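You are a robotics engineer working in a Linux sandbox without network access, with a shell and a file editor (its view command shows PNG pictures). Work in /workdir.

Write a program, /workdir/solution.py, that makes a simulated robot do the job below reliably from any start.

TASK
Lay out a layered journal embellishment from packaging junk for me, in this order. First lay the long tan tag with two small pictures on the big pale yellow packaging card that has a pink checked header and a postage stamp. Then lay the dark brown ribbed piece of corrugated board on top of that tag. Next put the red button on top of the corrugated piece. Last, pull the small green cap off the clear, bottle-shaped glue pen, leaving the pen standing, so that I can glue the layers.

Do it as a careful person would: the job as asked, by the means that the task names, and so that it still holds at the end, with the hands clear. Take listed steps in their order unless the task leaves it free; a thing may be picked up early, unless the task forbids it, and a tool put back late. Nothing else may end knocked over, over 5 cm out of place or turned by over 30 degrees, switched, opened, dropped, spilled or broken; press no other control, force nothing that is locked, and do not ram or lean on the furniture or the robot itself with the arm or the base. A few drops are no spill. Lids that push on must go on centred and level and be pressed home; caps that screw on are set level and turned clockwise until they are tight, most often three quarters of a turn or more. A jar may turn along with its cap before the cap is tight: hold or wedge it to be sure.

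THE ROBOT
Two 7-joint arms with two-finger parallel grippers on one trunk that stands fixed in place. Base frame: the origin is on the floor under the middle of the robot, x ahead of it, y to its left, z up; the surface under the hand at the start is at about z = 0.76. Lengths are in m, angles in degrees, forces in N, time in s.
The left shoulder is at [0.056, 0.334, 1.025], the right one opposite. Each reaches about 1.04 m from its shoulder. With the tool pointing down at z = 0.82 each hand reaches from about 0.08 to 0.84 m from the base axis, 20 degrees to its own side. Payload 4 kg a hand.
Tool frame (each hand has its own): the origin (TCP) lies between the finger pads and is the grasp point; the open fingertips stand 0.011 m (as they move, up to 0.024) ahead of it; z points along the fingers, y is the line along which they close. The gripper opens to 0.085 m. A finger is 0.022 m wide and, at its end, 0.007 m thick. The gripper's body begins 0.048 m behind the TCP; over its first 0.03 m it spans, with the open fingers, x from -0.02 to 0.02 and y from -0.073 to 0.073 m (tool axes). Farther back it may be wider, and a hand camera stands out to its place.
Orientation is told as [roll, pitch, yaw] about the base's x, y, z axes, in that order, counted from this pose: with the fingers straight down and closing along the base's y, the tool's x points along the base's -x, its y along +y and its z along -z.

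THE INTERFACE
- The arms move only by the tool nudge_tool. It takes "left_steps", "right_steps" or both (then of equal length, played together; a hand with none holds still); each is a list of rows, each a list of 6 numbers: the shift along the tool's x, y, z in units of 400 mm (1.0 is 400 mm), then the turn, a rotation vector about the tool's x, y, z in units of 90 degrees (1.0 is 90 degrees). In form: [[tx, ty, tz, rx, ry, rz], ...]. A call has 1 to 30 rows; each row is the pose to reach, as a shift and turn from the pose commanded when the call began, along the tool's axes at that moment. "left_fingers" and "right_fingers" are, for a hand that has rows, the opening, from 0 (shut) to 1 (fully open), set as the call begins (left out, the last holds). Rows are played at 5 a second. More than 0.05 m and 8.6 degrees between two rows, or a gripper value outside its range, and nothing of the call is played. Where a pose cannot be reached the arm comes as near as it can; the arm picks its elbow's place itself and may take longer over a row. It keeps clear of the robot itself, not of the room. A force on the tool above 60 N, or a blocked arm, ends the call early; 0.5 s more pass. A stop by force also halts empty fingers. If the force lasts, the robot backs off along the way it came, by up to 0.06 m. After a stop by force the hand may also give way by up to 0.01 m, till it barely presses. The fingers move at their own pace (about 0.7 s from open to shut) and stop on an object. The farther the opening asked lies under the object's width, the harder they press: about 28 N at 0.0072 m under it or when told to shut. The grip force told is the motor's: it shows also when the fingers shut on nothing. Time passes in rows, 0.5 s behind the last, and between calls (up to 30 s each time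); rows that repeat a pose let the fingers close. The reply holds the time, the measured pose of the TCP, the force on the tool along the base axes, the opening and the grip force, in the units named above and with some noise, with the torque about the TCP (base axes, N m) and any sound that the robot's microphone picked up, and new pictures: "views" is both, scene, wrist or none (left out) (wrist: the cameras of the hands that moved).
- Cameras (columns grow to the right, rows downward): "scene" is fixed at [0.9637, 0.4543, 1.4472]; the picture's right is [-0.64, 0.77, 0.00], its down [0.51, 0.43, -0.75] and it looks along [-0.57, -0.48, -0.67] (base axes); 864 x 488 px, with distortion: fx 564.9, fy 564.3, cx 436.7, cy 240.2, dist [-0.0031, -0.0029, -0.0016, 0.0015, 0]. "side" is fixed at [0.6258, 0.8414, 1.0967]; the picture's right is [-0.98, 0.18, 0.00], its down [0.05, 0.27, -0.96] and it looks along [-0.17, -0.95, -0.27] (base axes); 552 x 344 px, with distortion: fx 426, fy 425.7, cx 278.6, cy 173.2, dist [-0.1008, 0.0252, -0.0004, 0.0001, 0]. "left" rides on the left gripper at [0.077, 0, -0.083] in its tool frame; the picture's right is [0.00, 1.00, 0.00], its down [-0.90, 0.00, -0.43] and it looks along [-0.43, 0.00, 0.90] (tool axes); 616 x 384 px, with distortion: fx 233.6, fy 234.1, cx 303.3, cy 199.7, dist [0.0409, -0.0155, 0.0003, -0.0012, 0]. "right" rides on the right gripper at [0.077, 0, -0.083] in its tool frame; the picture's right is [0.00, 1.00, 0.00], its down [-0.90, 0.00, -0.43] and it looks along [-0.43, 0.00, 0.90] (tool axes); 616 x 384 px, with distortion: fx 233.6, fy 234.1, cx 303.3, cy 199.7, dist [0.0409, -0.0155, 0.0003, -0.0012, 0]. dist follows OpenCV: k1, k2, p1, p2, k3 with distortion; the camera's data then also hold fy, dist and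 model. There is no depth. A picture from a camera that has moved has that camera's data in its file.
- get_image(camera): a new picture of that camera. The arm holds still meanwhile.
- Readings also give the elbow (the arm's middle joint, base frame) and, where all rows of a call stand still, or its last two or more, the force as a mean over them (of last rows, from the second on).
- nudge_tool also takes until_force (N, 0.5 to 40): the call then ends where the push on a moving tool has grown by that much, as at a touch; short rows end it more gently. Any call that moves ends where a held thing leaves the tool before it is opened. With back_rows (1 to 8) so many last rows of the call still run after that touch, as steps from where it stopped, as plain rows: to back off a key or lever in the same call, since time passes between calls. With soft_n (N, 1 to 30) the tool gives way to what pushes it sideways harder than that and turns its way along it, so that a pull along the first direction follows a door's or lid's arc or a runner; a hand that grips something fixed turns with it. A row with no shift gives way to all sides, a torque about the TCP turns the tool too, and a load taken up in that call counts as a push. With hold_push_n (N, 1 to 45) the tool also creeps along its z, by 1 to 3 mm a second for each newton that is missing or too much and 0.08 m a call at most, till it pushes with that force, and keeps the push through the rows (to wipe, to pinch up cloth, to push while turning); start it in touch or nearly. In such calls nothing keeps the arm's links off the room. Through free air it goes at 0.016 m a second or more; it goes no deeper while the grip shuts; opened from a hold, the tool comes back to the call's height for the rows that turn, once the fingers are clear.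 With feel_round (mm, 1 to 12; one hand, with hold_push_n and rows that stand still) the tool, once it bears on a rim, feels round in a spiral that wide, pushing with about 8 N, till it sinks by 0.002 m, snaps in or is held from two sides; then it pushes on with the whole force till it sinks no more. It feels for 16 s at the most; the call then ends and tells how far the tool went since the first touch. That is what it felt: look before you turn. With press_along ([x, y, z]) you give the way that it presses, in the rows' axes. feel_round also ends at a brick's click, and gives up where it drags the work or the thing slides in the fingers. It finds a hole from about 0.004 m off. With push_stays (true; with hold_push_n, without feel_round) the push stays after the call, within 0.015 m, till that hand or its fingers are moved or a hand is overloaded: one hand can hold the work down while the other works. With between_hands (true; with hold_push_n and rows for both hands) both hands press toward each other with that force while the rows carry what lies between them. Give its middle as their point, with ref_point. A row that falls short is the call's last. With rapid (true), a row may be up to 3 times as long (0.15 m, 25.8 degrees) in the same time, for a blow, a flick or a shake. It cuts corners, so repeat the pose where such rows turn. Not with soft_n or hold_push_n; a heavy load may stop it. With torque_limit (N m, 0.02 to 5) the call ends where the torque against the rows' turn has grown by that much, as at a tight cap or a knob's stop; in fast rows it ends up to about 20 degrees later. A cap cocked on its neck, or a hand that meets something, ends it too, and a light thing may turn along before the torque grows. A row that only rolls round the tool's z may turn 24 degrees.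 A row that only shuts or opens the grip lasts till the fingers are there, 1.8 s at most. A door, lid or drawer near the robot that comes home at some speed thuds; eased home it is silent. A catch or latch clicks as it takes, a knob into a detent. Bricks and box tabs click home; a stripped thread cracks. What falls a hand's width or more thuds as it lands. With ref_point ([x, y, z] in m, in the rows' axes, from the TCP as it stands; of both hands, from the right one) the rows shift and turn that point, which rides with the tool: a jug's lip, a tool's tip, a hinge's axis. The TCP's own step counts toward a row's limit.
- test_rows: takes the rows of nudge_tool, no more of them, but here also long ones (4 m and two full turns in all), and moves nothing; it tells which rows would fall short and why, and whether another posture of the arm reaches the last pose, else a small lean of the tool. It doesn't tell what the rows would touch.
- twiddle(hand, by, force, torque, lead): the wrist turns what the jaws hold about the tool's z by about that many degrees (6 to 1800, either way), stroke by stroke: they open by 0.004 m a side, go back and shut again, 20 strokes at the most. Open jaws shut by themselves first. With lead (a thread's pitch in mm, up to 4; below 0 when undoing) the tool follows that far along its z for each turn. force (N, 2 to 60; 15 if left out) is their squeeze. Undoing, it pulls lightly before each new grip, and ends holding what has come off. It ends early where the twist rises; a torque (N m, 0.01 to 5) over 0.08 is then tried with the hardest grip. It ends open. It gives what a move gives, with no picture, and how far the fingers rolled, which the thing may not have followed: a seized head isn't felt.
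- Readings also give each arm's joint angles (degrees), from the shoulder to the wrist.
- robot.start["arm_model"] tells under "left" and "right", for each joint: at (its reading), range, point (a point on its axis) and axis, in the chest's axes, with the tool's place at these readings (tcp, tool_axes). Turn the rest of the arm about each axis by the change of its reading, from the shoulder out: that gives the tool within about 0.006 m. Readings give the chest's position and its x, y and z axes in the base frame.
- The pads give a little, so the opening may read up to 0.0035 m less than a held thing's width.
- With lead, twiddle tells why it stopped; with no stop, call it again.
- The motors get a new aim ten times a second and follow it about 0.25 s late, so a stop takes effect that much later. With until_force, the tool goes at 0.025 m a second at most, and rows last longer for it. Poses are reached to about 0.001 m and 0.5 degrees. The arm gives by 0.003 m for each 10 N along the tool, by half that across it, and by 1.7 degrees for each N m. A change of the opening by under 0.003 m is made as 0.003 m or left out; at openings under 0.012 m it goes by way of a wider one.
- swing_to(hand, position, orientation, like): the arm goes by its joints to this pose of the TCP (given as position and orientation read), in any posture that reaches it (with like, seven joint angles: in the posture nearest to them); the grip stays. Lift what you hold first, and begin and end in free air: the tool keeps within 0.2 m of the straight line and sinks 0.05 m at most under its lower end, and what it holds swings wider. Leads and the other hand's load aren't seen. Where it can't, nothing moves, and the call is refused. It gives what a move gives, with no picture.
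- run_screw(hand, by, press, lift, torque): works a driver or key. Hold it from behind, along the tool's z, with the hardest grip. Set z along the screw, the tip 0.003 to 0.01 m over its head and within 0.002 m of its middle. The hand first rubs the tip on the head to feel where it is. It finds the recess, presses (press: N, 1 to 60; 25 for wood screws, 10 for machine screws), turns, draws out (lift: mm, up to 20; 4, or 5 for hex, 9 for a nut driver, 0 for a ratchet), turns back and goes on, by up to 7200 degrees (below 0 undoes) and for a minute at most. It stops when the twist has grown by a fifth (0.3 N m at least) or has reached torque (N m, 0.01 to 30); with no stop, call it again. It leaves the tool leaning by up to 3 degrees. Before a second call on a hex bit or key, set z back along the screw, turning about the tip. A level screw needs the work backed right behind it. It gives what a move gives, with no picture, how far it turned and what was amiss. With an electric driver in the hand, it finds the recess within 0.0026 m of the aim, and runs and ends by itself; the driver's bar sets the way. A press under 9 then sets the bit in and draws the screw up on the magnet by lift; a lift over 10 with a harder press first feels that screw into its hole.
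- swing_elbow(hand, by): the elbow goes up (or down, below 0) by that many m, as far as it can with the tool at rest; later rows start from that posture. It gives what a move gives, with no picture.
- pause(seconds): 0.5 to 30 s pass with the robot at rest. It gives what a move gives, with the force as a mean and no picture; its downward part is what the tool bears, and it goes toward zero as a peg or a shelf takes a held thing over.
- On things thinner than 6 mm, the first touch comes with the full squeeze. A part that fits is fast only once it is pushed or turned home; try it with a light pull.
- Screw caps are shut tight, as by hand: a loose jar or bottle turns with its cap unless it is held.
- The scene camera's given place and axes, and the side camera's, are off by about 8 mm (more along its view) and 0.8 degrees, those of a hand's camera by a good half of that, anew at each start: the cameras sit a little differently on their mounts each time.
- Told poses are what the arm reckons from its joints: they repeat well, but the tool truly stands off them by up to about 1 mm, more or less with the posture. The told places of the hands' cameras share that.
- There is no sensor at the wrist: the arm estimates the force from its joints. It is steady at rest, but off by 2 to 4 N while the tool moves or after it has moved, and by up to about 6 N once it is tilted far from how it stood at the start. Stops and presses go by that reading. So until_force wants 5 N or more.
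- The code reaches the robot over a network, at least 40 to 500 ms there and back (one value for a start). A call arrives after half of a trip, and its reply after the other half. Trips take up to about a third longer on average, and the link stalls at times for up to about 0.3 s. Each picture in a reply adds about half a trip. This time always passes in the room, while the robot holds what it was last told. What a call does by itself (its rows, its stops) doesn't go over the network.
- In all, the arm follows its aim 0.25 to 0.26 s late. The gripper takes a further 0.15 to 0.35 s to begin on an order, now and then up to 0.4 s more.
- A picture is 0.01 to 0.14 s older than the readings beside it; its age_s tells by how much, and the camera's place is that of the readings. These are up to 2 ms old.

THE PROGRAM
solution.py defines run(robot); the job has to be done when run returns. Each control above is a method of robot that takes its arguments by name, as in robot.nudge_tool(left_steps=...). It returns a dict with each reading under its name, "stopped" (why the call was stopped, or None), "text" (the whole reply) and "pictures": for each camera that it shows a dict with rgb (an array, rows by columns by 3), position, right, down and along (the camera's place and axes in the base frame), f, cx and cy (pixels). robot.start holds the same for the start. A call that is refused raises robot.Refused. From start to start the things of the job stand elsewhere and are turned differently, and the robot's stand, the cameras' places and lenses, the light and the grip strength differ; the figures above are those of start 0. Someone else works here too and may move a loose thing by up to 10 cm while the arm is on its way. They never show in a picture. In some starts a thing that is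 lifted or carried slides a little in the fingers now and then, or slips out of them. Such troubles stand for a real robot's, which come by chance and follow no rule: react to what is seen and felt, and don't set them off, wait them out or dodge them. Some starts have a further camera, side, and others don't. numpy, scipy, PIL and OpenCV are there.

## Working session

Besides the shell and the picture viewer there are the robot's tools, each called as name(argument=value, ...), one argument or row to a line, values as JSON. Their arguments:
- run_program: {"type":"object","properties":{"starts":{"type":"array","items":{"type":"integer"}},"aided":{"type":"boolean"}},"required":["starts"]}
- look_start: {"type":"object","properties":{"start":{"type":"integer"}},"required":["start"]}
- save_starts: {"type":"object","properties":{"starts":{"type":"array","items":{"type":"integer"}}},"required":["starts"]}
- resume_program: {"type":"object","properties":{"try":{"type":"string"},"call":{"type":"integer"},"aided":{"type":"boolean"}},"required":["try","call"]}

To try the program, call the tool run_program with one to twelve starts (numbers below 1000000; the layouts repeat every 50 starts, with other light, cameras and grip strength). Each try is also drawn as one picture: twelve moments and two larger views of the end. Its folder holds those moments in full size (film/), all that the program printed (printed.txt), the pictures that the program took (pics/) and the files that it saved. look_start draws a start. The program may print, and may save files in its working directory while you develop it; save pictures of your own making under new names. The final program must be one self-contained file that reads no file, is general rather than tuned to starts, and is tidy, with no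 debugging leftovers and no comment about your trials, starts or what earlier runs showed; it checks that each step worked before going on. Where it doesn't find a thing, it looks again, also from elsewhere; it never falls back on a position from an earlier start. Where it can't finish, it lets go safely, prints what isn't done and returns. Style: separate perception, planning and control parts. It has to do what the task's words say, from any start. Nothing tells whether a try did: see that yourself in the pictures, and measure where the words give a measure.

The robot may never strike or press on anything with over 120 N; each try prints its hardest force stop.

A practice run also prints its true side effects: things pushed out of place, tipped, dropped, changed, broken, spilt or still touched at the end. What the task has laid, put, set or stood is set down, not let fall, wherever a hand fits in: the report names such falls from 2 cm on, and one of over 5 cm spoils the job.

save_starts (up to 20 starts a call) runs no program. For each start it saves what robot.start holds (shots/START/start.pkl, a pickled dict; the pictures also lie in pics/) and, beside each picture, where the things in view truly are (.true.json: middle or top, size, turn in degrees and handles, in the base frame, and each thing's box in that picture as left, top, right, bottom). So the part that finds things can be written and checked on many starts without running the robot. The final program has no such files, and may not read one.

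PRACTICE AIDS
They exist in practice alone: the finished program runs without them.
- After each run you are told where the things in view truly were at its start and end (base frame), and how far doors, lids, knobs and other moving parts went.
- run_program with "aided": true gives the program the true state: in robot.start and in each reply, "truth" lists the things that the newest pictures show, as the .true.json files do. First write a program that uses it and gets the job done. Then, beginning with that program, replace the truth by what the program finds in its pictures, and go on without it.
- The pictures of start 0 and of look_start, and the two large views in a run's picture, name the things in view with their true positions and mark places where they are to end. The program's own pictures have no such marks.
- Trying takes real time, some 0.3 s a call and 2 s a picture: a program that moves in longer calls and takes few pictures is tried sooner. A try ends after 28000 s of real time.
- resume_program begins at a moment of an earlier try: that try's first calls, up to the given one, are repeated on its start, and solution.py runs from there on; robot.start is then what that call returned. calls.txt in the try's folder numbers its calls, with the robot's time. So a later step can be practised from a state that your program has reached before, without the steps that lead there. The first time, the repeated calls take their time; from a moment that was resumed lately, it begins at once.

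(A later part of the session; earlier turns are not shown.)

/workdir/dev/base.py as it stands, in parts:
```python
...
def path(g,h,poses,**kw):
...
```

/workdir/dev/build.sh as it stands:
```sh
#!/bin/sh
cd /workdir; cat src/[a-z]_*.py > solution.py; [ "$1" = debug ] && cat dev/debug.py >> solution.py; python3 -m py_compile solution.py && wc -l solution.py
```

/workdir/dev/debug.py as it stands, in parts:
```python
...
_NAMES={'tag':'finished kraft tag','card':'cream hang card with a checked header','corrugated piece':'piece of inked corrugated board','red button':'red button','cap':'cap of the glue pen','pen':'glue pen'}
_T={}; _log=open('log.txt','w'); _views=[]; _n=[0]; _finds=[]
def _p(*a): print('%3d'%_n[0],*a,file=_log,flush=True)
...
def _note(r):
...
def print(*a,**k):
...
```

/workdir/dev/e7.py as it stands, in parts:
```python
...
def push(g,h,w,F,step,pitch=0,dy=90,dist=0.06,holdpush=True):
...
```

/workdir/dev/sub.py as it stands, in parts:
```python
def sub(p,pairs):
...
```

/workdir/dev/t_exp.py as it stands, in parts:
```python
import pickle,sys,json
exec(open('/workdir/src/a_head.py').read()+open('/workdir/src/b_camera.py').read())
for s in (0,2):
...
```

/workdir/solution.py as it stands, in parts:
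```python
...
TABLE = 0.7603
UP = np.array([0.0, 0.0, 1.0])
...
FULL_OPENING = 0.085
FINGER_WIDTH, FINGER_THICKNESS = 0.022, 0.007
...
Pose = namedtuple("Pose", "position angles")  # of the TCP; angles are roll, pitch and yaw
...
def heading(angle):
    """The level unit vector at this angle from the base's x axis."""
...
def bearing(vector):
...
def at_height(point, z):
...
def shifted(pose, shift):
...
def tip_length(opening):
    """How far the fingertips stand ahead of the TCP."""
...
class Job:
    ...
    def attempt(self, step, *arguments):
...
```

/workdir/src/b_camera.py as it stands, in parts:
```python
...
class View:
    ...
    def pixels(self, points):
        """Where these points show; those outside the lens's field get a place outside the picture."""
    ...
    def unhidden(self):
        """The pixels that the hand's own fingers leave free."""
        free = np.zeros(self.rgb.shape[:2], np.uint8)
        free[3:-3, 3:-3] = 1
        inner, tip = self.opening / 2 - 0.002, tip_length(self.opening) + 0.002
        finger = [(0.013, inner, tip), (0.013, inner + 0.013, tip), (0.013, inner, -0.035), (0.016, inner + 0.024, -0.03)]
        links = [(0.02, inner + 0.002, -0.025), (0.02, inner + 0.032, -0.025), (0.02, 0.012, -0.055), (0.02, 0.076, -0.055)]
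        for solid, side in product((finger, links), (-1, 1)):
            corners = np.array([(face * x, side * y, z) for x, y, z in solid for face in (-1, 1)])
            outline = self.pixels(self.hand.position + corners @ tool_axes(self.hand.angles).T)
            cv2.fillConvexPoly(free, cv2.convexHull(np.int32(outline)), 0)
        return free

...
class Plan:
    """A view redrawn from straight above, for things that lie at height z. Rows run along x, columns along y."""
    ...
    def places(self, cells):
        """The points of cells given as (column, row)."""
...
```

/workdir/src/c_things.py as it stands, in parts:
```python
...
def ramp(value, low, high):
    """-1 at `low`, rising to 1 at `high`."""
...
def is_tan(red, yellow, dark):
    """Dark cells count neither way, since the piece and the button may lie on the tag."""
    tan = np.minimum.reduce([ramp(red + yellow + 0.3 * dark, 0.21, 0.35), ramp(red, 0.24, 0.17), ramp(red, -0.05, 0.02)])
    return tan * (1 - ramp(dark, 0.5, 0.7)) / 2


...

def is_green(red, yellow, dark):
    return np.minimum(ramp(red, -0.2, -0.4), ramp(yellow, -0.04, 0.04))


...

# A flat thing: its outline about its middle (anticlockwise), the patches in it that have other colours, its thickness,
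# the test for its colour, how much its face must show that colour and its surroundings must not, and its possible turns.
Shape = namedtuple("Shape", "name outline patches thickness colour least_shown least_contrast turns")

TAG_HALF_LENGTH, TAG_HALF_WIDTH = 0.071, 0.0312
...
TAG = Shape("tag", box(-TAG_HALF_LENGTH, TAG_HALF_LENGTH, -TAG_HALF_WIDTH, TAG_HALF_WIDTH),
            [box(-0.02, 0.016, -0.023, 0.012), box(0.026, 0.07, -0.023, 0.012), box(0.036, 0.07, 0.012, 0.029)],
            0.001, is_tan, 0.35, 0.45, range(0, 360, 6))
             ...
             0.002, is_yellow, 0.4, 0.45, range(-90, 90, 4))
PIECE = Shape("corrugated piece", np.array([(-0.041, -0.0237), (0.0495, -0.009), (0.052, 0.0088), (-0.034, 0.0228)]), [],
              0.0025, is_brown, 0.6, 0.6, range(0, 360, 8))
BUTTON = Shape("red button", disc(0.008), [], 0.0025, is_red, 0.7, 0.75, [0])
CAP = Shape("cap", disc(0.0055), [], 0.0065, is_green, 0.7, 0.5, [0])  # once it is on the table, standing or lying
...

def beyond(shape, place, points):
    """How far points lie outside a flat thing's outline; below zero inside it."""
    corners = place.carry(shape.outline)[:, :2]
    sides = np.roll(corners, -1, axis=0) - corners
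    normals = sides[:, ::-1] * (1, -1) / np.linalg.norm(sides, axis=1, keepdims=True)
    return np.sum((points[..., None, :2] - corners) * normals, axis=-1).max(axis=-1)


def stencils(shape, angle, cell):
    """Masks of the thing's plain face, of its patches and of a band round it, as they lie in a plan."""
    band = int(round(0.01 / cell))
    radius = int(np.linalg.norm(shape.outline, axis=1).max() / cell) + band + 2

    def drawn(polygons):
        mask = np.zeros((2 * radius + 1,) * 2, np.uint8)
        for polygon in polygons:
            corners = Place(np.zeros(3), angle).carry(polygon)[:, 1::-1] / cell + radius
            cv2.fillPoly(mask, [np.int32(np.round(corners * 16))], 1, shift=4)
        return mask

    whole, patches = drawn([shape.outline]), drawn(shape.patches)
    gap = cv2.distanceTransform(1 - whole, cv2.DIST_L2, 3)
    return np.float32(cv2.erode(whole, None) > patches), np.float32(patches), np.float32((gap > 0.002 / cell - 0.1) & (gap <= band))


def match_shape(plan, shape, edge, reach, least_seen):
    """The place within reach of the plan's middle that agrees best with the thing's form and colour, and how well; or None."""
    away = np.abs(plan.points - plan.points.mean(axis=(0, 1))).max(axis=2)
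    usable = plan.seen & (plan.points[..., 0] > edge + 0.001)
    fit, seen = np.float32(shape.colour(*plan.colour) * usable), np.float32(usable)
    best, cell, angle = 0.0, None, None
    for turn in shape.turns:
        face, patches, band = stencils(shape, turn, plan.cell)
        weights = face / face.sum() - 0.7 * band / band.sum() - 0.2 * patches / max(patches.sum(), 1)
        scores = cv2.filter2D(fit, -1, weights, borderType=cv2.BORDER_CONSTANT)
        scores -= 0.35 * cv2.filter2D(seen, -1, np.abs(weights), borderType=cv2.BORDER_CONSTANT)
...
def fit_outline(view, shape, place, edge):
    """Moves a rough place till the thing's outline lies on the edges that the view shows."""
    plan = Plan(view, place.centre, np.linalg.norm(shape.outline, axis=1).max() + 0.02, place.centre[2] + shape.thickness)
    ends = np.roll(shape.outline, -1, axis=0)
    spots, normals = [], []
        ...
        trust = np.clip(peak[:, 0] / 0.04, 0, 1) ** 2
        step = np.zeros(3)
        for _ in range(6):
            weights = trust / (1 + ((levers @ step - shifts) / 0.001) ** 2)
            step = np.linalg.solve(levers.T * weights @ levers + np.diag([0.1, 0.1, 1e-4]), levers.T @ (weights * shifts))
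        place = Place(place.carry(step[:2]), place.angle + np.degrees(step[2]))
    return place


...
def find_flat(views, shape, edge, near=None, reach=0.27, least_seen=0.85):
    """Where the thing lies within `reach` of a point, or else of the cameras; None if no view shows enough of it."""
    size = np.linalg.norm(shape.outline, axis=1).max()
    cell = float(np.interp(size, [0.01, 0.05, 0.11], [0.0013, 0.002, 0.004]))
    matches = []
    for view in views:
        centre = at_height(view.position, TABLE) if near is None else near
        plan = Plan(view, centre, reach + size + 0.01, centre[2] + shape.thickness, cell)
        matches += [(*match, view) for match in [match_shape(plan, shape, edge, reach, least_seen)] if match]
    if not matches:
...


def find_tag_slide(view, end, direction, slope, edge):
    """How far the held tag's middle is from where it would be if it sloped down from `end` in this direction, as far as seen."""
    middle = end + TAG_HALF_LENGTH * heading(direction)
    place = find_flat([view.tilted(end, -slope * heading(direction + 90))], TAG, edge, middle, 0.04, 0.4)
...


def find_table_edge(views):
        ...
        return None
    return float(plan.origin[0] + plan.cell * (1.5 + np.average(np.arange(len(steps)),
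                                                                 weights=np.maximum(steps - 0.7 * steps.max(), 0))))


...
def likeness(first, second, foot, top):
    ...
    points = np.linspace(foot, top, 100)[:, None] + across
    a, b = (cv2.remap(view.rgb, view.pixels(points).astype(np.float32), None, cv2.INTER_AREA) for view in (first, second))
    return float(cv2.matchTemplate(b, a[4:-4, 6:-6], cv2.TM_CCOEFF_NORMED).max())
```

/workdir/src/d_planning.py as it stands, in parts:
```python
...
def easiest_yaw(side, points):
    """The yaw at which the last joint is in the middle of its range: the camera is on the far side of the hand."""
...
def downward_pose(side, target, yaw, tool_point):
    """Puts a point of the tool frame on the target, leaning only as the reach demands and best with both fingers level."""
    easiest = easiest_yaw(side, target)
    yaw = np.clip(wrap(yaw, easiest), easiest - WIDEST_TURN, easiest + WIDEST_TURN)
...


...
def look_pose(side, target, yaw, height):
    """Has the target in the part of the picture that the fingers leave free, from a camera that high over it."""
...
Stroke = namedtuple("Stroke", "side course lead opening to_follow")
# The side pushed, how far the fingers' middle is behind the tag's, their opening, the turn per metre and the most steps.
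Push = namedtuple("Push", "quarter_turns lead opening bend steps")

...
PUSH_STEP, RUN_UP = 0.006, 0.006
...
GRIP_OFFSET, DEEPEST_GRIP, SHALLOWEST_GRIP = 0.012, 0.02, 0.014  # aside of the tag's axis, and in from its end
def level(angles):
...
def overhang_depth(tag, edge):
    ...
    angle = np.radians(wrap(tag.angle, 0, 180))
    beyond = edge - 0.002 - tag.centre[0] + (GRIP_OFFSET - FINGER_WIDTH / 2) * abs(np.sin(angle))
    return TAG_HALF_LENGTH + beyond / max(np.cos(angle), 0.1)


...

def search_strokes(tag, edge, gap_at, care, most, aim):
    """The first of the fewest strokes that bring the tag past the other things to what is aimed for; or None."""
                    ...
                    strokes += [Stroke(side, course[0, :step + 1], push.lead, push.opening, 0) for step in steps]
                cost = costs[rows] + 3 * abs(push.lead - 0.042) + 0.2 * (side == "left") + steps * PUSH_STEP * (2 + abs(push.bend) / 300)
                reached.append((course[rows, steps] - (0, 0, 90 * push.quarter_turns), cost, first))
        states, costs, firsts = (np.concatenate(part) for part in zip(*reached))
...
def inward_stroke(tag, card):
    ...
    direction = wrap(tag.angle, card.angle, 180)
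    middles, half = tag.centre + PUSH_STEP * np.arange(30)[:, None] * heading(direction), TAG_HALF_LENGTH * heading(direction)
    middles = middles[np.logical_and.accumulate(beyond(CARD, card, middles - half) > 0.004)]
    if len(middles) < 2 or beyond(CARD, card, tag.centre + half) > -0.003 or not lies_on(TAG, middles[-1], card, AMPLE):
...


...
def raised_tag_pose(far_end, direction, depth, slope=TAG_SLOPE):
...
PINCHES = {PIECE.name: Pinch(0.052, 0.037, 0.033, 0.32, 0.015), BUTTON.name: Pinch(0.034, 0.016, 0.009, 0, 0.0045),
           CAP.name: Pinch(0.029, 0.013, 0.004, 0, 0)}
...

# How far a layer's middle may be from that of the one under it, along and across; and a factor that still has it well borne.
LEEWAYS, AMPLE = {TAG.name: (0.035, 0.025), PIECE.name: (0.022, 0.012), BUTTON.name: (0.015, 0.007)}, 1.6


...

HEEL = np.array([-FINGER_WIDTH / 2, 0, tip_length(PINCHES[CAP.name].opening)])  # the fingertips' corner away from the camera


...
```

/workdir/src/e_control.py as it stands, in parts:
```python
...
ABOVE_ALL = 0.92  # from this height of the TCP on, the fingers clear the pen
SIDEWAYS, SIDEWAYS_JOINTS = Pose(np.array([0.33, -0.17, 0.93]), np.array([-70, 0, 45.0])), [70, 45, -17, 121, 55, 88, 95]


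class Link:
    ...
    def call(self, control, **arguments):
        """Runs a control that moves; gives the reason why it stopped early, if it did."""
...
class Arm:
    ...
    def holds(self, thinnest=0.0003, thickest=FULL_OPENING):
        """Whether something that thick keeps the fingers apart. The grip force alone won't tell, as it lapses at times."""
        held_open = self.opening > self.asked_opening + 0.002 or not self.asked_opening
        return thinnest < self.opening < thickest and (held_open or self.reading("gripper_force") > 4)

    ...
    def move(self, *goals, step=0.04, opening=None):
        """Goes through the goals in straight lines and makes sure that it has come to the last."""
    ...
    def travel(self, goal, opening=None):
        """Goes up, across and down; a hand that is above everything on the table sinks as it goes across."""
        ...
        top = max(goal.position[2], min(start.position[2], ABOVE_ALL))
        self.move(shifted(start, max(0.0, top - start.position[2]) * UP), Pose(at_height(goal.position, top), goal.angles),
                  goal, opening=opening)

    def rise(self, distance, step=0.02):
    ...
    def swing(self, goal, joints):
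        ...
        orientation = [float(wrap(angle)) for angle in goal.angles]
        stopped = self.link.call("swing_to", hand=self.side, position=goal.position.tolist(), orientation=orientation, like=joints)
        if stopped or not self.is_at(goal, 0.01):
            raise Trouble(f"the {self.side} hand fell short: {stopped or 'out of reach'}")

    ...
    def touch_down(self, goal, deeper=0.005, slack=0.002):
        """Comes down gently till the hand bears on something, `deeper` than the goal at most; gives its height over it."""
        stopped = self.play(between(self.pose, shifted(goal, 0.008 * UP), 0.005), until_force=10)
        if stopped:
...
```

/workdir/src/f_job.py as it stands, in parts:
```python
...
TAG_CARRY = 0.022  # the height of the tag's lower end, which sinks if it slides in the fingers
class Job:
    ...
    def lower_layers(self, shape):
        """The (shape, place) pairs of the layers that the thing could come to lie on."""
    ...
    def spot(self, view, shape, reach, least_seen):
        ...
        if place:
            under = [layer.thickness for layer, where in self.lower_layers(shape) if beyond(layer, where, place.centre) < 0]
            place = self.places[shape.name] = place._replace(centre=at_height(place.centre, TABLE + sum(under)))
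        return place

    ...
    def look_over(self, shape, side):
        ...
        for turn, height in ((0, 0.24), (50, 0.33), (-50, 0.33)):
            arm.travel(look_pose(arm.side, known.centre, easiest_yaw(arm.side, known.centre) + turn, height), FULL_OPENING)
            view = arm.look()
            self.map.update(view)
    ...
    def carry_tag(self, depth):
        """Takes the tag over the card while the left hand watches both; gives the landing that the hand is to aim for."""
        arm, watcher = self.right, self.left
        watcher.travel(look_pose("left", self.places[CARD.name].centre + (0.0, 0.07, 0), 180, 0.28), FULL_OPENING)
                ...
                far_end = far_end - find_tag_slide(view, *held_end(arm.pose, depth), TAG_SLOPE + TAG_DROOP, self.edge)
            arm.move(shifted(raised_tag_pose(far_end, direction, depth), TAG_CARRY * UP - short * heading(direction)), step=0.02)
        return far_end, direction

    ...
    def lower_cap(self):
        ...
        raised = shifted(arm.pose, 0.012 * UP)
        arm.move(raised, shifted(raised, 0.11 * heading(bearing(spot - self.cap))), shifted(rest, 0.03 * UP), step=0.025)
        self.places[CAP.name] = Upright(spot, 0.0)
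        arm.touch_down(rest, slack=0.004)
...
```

```bash
cd /workdir; cat dev/sub.py; python3 - <<'P'
import sys; sys.path.insert(0,'dev')
from sub import sub
sub('src/b_camera.py',[
('''        finger = [(0.013, inner, tip), (0.013, inner + 0.013, tip), (0.013, inner, -0.035), (0.016, inner + 0.024, -0.03)]
        links = [(0.02, inner + 0.002, -0.025), (0.02, inner + 0.032, -0.025), (0.02, 0.012, -0.055), (0.02, 0.076, -0.055)]
''','''        finger = [(0.013, inner, tip), (0.013, inner + 0.013, tip),
                  (0.013, inner, -0.035), (0.016, inner + 0.024, -0.03)]
        links = [(0.02, inner + 0.002, -0.025), (0.02, inner + 0.032, -0.025),
                 (0.02, 0.012, -0.055), (0.02, 0.076, -0.055)]
''')])
sub('src/c_things.py',[
('''    tan = np.minimum.reduce([ramp(red + yellow + 0.3 * dark, 0.21, 0.35), ramp(red, 0.24, 0.17), ramp(red, -0.05, 0.02)])
''','''    warm = ramp(red + yellow + 0.3 * dark, 0.21, 0.35)
    tan = np.minimum.reduce([warm, ramp(red, 0.24, 0.17), ramp(red, -0.05, 0.02)])
'''),
('def is_green(red, yellow, dark):','def is_green(red, yellow, _):'),
('''# A flat thing: its outline about its middle (anticlockwise), the patches in it that have other colours, its thickness,
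# the test for its colour, how much its face must show that colour and its surroundings must not, and its possible turns.
''','''# A flat thing: its outline about its middle (anticlockwise), the patches in it that have other colours, its thickness,
# the test for its colour, how much its face must show that colour and its surroundings must not, and the turns to try.
'''),
('''PIECE = Shape("corrugated piece", np.array([(-0.041, -0.0237), (0.0495, -0.009), (0.052, 0.0088), (-0.034, 0.0228)]), [],
              0.0025, is_brown''','''PIECE = Shape("corrugated piece", np.array([(-0.041, -0.0237), (0.0495, -0.009), (0.052, 0.0088), (-0.034, 0.0228)]),
              [], 0.0025, is_brown'''),
('''    return np.float32(cv2.erode(whole, None) > patches), np.float32(patches), np.float32((gap > 0.002 / cell - 0.1) & (gap <= band))
''','''    face, around = cv2.erode(whole, None) > patches, (gap > 0.002 / cell - 0.1) & (gap <= band)
    return np.float32(face), np.float32(patches), np.float32(around)
'''),
('''    """The place within reach of the plan's middle that agrees best with the thing's form and colour, and how well; or None."""
''','''    """The best agreement with the thing's form and colour within reach of the plan's middle, and where; or None."""
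'''),
('''    plan = Plan(view, place.centre, np.linalg.norm(shape.outline, axis=1).max() + 0.02, place.centre[2] + shape.thickness)
''','''    plan = Plan(view, place.centre, extent(shape) + 0.02, place.centre[2] + shape.thickness)
'''),
('''def beyond(shape, place, points):''','''def extent(shape):
    """How far the thing's farthest corner is from its middle."""
    return np.linalg.norm(shape.outline, axis=1).max()


def beyond(shape, place, points):'''),
('''    radius = int(np.linalg.norm(shape.outline, axis=1).max() / cell) + band + 2''','''    radius = int(extent(shape) / cell) + band + 2'''),
('''    size = np.linalg.norm(shape.outline, axis=1).max()
    cell = float(np.interp(size, [0.01, 0.05, 0.11], [0.0013, 0.002, 0.004]))
''','''    cell = float(np.interp(extent(shape), [0.01, 0.05, 0.11], [0.0013, 0.002, 0.004]))
'''),
('reach + size + 0.01, centre[2]','reach + extent(shape) + 0.01, centre[2]'),
('''        step = np.zeros(3)
        for _ in range(6):
            weights = trust / (1 + ((levers @ step - shifts) / 0.001) ** 2)
            step = np.linalg.solve(levers.T * weights @ levers + np.diag([0.1, 0.1, 1e-4]), levers.T @ (weights * shifts))
''','''        step, damping = np.zeros(3), np.diag([0.1, 0.1, 1e-4])
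        for _ in range(6):
            weights = trust / (1 + ((levers @ step - shifts) / 0.001) ** 2)
            step = np.linalg.solve(levers.T * weights @ levers + damping, levers.T @ (weights * shifts))
'''),
('''    """How far the held tag's middle is from where it would be if it sloped down from `end` in this direction, as far as seen."""
''','''    """How far the held tag is seen to be from where it should be, sloping down from `end` in this direction."""
'''),
('''    return float(plan.origin[0] + plan.cell * (1.5 + np.average(np.arange(len(steps)),
                                                                 weights=np.maximum(steps - 0.7 * steps.max(), 0))))
''','''    row = np.average(np.arange(len(steps)), weights=np.maximum(steps - 0.7 * steps.max(), 0))
    return float(plan.origin[0] + plan.cell * (row + 1.5))
'''),
('''    a, b = (cv2.remap(view.rgb, view.pixels(points).astype(np.float32), None, cv2.INTER_AREA) for view in (first, second))
''','''    a, b = (cv2.remap(view.rgb, np.float32(view.pixels(points)), None, cv2.INTER_AREA) for view in (first, second))
'''),
])
sub('src/d_planning.py',[
('''    """Puts a point of the tool frame on the target, leaning only as the reach demands and best with both fingers level."""
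''','''    """Puts a point of the tool frame on the target, leaning only as the reach demands, best with the fingers level."""
'''),
('''# The side pushed, how far the fingers' middle is behind the tag's, their opening, the turn per metre and the most steps.
''','''# The side pushed, how far the fingers are behind the tag's middle, their opening, the turn per metre, the most steps.
'''),
('''                cost = costs[rows] + 3 * abs(push.lead - 0.042) + 0.2 * (side == "left") + steps * PUSH_STEP * (2 + abs(push.bend) / 300)
''','''                cost = costs[rows] + stroke_cost(push, side, steps)
'''),
('''def search_strokes(''','''def stroke_cost(push, side, steps):
    """Short, straight pushes on a long side are the surest, and the right hand is the one that grips next."""
    return 3 * abs(push.lead - 0.042) + 0.2 * (side == "left") + steps * PUSH_STEP * (2 + abs(push.bend) / 300)


def search_strokes('''),
('''    middles, half = tag.centre + PUSH_STEP * np.arange(30)[:, None] * heading(direction), TAG_HALF_LENGTH * heading(direction)
''','''    half = TAG_HALF_LENGTH * heading(direction)
    middles = tag.centre + PUSH_STEP * np.arange(30)[:, None] * heading(direction)
'''),
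('''# How far a layer's middle may be from that of the one under it, along and across; and a factor that still has it well borne.
LEEWAYS, AMPLE = {TAG.name: (0.035, 0.025), PIECE.name: (0.022, 0.012), BUTTON.name: (0.015, 0.007)}, 1.6
''','''# How far a layer's middle may be from that of the one under it, along and across.
LEEWAYS = {TAG.name: (0.035, 0.025), PIECE.name: (0.022, 0.012), BUTTON.name: (0.015, 0.007)}
AMPLE = 1.6  # times the leeway, a layer is still well borne
'''),
('''HEEL = np.array([-FINGER_WIDTH / 2, 0, tip_length(PINCHES[CAP.name].opening)])  # the fingertips' corner away from the camera
''','''# The fingertips' corner away from the camera, in the tool frame.
HEEL = np.array([-FINGER_WIDTH / 2, 0, tip_length(PINCHES[CAP.name].opening)])
'''),
('''    beyond = edge - 0.002 - tag.centre[0] + (GRIP_OFFSET - FINGER_WIDTH / 2) * abs(np.sin(angle))
    return TAG_HALF_LENGTH + beyond / max(np.cos(angle), 0.1)
''','''    past_edge = edge - 0.002 - tag.centre[0] + (GRIP_OFFSET - FINGER_WIDTH / 2) * abs(np.sin(angle))
    return TAG_HALF_LENGTH + past_edge / max(np.cos(angle), 0.1)
'''),
])
sub('src/e_control.py',[
('''SIDEWAYS, SIDEWAYS_JOINTS = Pose(np.array([0.33, -0.17, 0.93]), np.array([-70, 0, 45.0])), [70, 45, -17, 121, 55, 88, 95]
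''','''SIDEWAYS = Pose(np.array([0.33, -0.17, 0.93]), np.array([-70, 0, 45.0]))  # the right hand on its way to grip the tag
SIDEWAYS_JOINTS = [70, 45, -17, 121, 55, 88, 95]
'''),
('''        """Whether something that thick keeps the fingers apart. The grip force alone won't tell, as it lapses at times."""
''','''        """Whether something that thick keeps the fingers apart, as their opening or their force shows."""
'''),
('''        self.move(shifted(start, max(0.0, top - start.position[2]) * UP), Pose(at_height(goal.position, top), goal.angles),
                  goal, opening=opening)
''','''        raised = shifted(start, max(0.0, top - start.position[2]) * UP)
        self.move(raised, Pose(at_height(goal.position, top), goal.angles), goal, opening=opening)
'''),
('''        stopped = self.link.call("swing_to", hand=self.side, position=goal.position.tolist(), orientation=orientation, like=joints)
''','''        stopped = self.link.call("swing_to", hand=self.side, position=goal.position.tolist(),
                                 orientation=orientation, like=joints)
'''),
('''        """Comes down gently till the hand bears on something, `deeper` than the goal at most; gives its height over it."""
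''','''        """Comes down till the hand bears on something, `deeper` than the goal at most; gives its height over that."""
'''),
])
sub('src/f_job.py',[
('''            under = [layer.thickness for layer, where in self.lower_layers(shape) if beyond(layer, where, place.centre) < 0]
            place = self.places[shape.name] = place._replace(centre=at_height(place.centre, TABLE + sum(under)))
''','''            under = sum(layer.thickness for layer, where in self.lower_layers(shape)
                        if beyond(layer, where, place.centre) < 0)
            place = self.places[shape.name] = place._replace(centre=at_height(place.centre, TABLE + under))
'''),
('''            arm.travel(look_pose(arm.side, known.centre, easiest_yaw(arm.side, known.centre) + turn, height), FULL_OPENING)
''','''            yaw = easiest_yaw(arm.side, known.centre) + turn
            arm.travel(look_pose(arm.side, known.centre, yaw, height), FULL_OPENING)
'''),
('''        """Takes the tag over the card while the left hand watches both; gives the landing that the hand is to aim for."""
''','''        """Takes the tag over the card while the left hand watches both; gives the landing to aim for."""
'''),
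('''            arm.move(shifted(raised_tag_pose(far_end, direction, depth), TAG_CARRY * UP - short * heading(direction)), step=0.02)
''','''            over_card = shifted(raised_tag_pose(far_end, direction, depth), TAG_CARRY * UP)
            arm.move(shifted(over_card, -short * heading(direction)), step=0.02)
'''),
('''        arm.move(raised, shifted(raised, 0.11 * heading(bearing(spot - self.cap))), shifted(rest, 0.03 * UP), step=0.025)
''','''        past_holder = shifted(raised, 0.11 * heading(bearing(spot - self.cap)))
        arm.move(raised, past_holder, shifted(rest, 0.03 * UP), step=0.025)
'''),
])
P
dev/build.sh; awk 'length>120{print FILENAME":"FNR": "length": "$0}' src/*.py; tail -c 200 src/e_control.py | cat -A | tail -5; grep -n -B3 -A1 '^# =====' solution.py | head -90
```

```text
def sub(p,pairs):
    p='/workdir/'+p; s=open(p).read()
    for a,b in pairs:
        assert s.count(a)==1,(p,a,s.count(a))
        s=s.replace(a,b)
    open(p,'w').write(s)
1551 solution.py
                return above$
            last = above$
        return last$
$
$
15-from scipy.optimize import least_squares
16-from scipy.spatial.transform import Rotation
17-
18:# ======================================================================================================================
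19-# Geometry
20:# ======================================================================================================================
21-
--
70-                           [0.0241, 0.0240, 0.0229, 0.0209, 0.0175, 0.0146, 0.0108]))
71-
72-
73:# ======================================================================================================================
74-# Perception: cameras
75:# ======================================================================================================================
76-
--
235-    return mount, int(np.sum(np.linalg.norm(gaps(mount), axis=1) < 0.001))
236-
237-
238:# ======================================================================================================================
239-# Perception: things
240:# ======================================================================================================================
241-
--
552-    return float(cv2.matchTemplate(b, a[4:-4, 6:-6], cv2.TM_CCOEFF_NORMED).max())
553-
554-
555:# ======================================================================================================================
556-# Planning
557:# ======================================================================================================================
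558-
--
927-    return slanted_pose("right", heel, [cap.angle], slope, HEEL)
928-
929-
930:# ======================================================================================================================
931-# Control
932:# ======================================================================================================================
933-
--
1073-        return last
1074-
1075-
1076:# ======================================================================================================================
1077-# The job
1078:# ======================================================================================================================
1079-
```

```bash
cd /workdir; cat dev/e12.py; echo ------; cat dev/e13.py; echo -----; grep -n "put_tag\|carry_tag\|lay_tag" runs/045_start56/log.txt | cut -c1-150 | head -20; cat dev/lib.py | head -40
```

```text
_tl=tag_landing; OFF=[(-0.06,0.0,0),(-0.115,0.01,15),(-0.03,0.04,-10)]
def tag_landing(card):
    e,d=_tl(card)
    if OFF: e=e+OFF[0][0]*heading(d)+OFF[0][1]*heading(d+90); d=d+OFF[0][2]
    return e,d
_gt=Job.grip_tag
def _g(self):
    if getattr(self,'n',0) and OFF: OFF.pop(0)
    self.n=1; print('GRIP; card',_T[_NAMES['card']]['centre'],_T[_NAMES['card']]['yaw']); return _gt(self)
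Job.grip_tag=_g
def run(robot):
    _note(robot.start); _n[0]=0
    job=Job(robot); job.attempt(job.survey); job.attempt(job.lay_tag,tries=8)
------
def _drop(job,shape,support,dx,dy,turn):
    arm=job.left; job.locate(shape,'left'); base=job.locate(support,'left')
    yaw=wrap(base.angle,easiest_yaw('left',base.centre),180); job.pick(arm,shape)
    if level_distance(arm.pose.position,base.centre)>0.12: job.carry(arm,shape,tips_pose('left',base.centre+0.16*heading(yaw),yaw,arm.opening))
    job.carry(arm,shape,tips_pose('left',base.centre+dx*heading(yaw)+dy*heading(yaw+90),yaw+turn,arm.opening))
    arm.set_fingers(arm.opening+0.012); arm.rise(0.04)
def _state():
    return ' '.join('%s%s'%(k[:3],_T[v]['centre']+[_T[v]['yaw']]) for k,v in _NAMES.items() if k in('card','tag','corrugated piece','red button') and v in _T)
TRIES=7
def run(robot):
    _note(robot.start); _n[0]=0
    job=Job(robot); job.attempt(job.survey); job.attempt(job.lay_tag)
    far=job.edge>0.38
    try:
      for shape,support,specs in ((PIECE,TAG,[(0.06,0,0)]),(BUTTON,PIECE,[(0.047,0,0),(0.1,0,0),(0.08,0,0),(0.06,0,0),(0.035,0,0),(0.022,0.004,0),(0,0.014,0)][:3 if far else 9])):
        for spec in specs:
            job.pinches.clear(); job.attempt(_drop,job,shape,support,*spec); job.pinches[shape.name]=1; job.locate(shape,'left'); _p('>> DROPPED',shape.name,spec,_state())
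            job.attempt(job.stack,shape,support); _p('>>   AFTER',job.pinches[shape.name],_state())
    except Trouble as e: print('FAILED',e)
-----
39: 40 t129 push_tag<bring_tag_to_edge<lay_tag r [0.4882, -0.0017, 0.7774] [0, 0, -107] Fz 1.8 w 0.0663 0.7 q [27, 50, -18, 86, 19, 47, 21] 
50: 49 t145 push_tag<bring_tag_to_edge<lay_tag r [0.4544, -0.0803, 0.7775] [0, 0, -138] Fz 1.8 w 0.0663 0.5 q [26, 42, -10, 102, 11, 37, 0] 
61: 58 t160 push_tag<bring_tag_to_edge<lay_tag r [0.4113, -0.1153, 0.7773] [0, 0, -137] Fz 1.8 w 0.0663 0.8 q [24, 38, -10, 113, 12, 30, 1] 
66: 62 t165 park<grip_tag<lay_tag r [0.344, -0.1659, 0.9697] [0, 0, -150] Fz -1.0 w 0.0853 0.1 q [19, 8, -13, 113, 2, 59, -2] 
68: 64 t175 swing<grip_tag<lay_tag r [0.3305, -0.1699, 0.9302] [-70, 0, 45] Fz 1.5 w 0.0853 0.1 q [68, 44, -16, 121, 55, 89, 97] 
69: 65 t178 move<grip_tag<lay_tag r [0.3189, -0.0492, 0.7627] [-70, 0, 44] Fz 0.2 w 0.0319 0.1 q [74, 72, -14, 91, 56, 91, 97] 
70: 66 t180 move<grip_tag<lay_tag r [0.3203, -0.0989, 0.7626] [-70, 0, 43] Fz -0.3 w 0.0319 0.0 q [73, 70, -14, 101, 57, 86, 91] 
71: 67 t182 set_fingers<grip_tag<lay_tag r [0.3204, -0.099, 0.7626] [-70, 0, 43] Fz -0.4 w 0.0161 0.2 q [73, 70, -14, 101, 57, 86, 91] 
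72: 68 t184 grip_tag<lay_tag<attempt r [0.327, -0.1055, 0.8116] [-70, 0, 44] Fz -1.0 w 0.0161 0.0 q [71, 63, -15, 105, 56, 88, 93] 
74: 69 t186 set_fingers<grip_tag<lay_tag r [0.327, -0.1054, 0.8115] [-70, 0, 44] Fz -1.0 w 0.0009 24.1 q [71, 63, -14, 105, 56, 88, 93] 
78: 71 t190 move<travel<carry_tag l [0.6852, 0.2663, 0.9563] [0, 0, -180] Fz 0.5 w 0.0853 0.1 q [15, 50, 24, 49, -18, 85, 3] 
80: 73 t195 move<carry_tag<lay_tag r [0.4616, 0.159, 0.834] [-70, 0, 96] Fz 0.4 w 0.0009 23.9 q [71, 61, -8, 100, 105, 71, 112] 
85: 75 t198 move<carry_tag<lay_tag r [0.6413, 0.1767, 0.834] [-70, 0, 96] Fz -0.5 w 0.0009 23.8 q [57, 66, -3, 80, 112, 55, 126] 
87: 76 t200 move<put_tag<lay_tag r [0.6415, 0.178, 0.8144] [-70, 0, 96] Fz 1.5 w 0.0009 23.4 q [57, 68, -3, 79, 112, 55, 124] 
89: 77 t202 set_fingers<put_tag<lay_tag r [0.6416, 0.1778, 0.8148] [-70, 0, 96] Fz 2.1 w 0.0201 0.0 q [57, 68, -3, 79, 113, 55, 123] 
91: 78 t205 put_tag<lay_tag<attempt r [0.6407, 0.1784, 0.7934] [-50, 0, 96] Fz 1.0 w 0.0201 0.2 q [48, 64, -12, 72, 90, 43, 154] 
93: 79 t208 move<put_tag<lay_tag r [0.6062, 0.1749, 0.7932] [-50, 0, 96] Fz -0.3 w 0.0201 0.1 q [51, 62, -12, 78, 92, 44, 148] 
95: 80 t209 move<put_tag<lay_tag r [0.556, 0.1686, 0.8718] [-50, 0, 96] Fz -0.5 w 0.0201 0.1 q [52, 51, -16, 85, 86, 49, 152] 
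import pickle,sys,json,time,glob
exec(''.join(open(f).read() for f in sorted(glob.glob('/workdir/src/[a-z]_*.py'))))
sys.path.insert(0,'/workdir/dev'); from mont import mont
np.set_printoptions(precision=4,suppress=True,linewidth=200)
NAMES={'tag':'finished kraft tag','card':'cream hang card with a checked header','corrugated piece':'piece of inked corrugated board','red button':'red button'}
def true_place(shape,T):
    t=T.get(NAMES[shape.name])
    if t is None: return None
    c=np.array(t['centre']); a=t['yaw']
    if shape is TAG: return Place(Place(c,a).carry(np.array([-0.003,-0.002])),a-0.7)
    if shape is PIECE: return Place(Place(c,a+78).carry(np.array([-0.0003,-0.0068])),a+78)
    if shape is CARD: return Place(Place(c,a+90).carry(np.array([-0.011,0])),a+90)
    return Place(c,0)
def err(shape,p,t):
    return np.r_[t.local(at_height(p.centre,t.centre[2]))*1000,0 if shape is BUTTON else wrap(p.angle-t.angle,0,180 if shape is CARD else 360)]
def start_views(s):
    S=pickle.load(open(f'/workdir/shots/{s}/start.pkl','rb'))
    T={t['name']:t for c in('scene','left','right') for t in json.load(open(f'/workdir/shots/{s}/pics/000_{c}.true.json'))['things']}
    return [View(S['pictures'][h],Pose(np.array(S[h+'_position']),np.array(S[h+'_orientation'])),0.0853,np.zeros(6)) for h in('left','right')],T

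def run_views(folder):
    """views of a debug run by call number"""
    import re
    V=pickle.load(open(folder+'/views.pkl','rb')); out={}
    files=sorted(f for f in glob.glob(folder+'/pics/*.png') if not f.split('/')[-1].startswith('000'))
    last={d['side']:d['mount'] for d in V}
    for d,f in zip(V,files):
        pic=dict(d['pic']); pic['rgb']=cv2.imread(f)[...,::-1].copy()
        v=View(pic,Pose(*d['hand']),d['opening'],last[d['side']]); v.T=d['T']; v.file=f; v.n=d['n']; v.side=d['side']; out[d['n']]=v
    return out
def show_plan(plan,shape=None,places=(),scale=2):
    im=plan.rgb[...,::-1].copy(); im[~plan.seen]//=3
    ims=[im]
    if shape is not None:
        f=shape.colour(*plan.colour)*plan.seen
        ims.append(cv2.cvtColor(np.uint8(127+127*f),cv2.COLOR_GRAY2BGR))
    out=[]
    for im in ims:
        im=cv2.resize(im,None,fx=scale,fy=scale,interpolation=cv2.INTER_NEAREST)
        for p,c in zip(places,[(0,0,255),(0,255,0),(255,0,0)]):
```

```bash
cd /workdir; cat > dev/e19.py <<'P'
_tl=tag_landing; OFF=[]
def tag_landing(card):
    e,d=_tl(card)
    if OFF: e=e+OFF[0][0]*heading(d)+OFF[0][1]*heading(d+90); d=d+OFF[0][2]
    return e,d
_pt=Job.put_tag
def _g(self,*a):
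    _pt(self,*a); OFF.clear()
Job.put_tag=_g
def _state():
    return ' '.join('%s%s'%(k[:3],_T[v]['centre']+[_T[v]['yaw']]) for k,v in _NAMES.items() if k in('card','tag') and v in _T)
_is=inward_stroke
def inward_stroke(*a):
    s=_is(*a); _p('>> inward',s and np.round(s.course[[0,-1]],3).tolist(),_state()); return s
def run(robot):
    _note(robot.start); _n[0]=0
    t=_T[_NAMES['tag']]['centre']
    key=[round(t[0],2),round(t[1],2)]
    OFF.append({(0.44,0.05):(-0.05,0,0),(0.43,-0.27):(-0.09,0.01,8),(0.45,-0.2):(-0.13,-0.012,-8),(0.45,-0.21):(-0.13,-0.012,-8)}.get(tuple(key),(-0.07,0.02,0)))
    print(OFF)
    job=Job(robot); job.attempt(job.survey); job.attempt(job.lay_tag); job.attempt(job.stack,PIECE,TAG); job.attempt(job.stack,BUTTON,PIECE); job.attempt(job.finish)
P
dev/build.sh debug; cat dev/e19.py >> solution.py
```

```text
1622 solution.py
```

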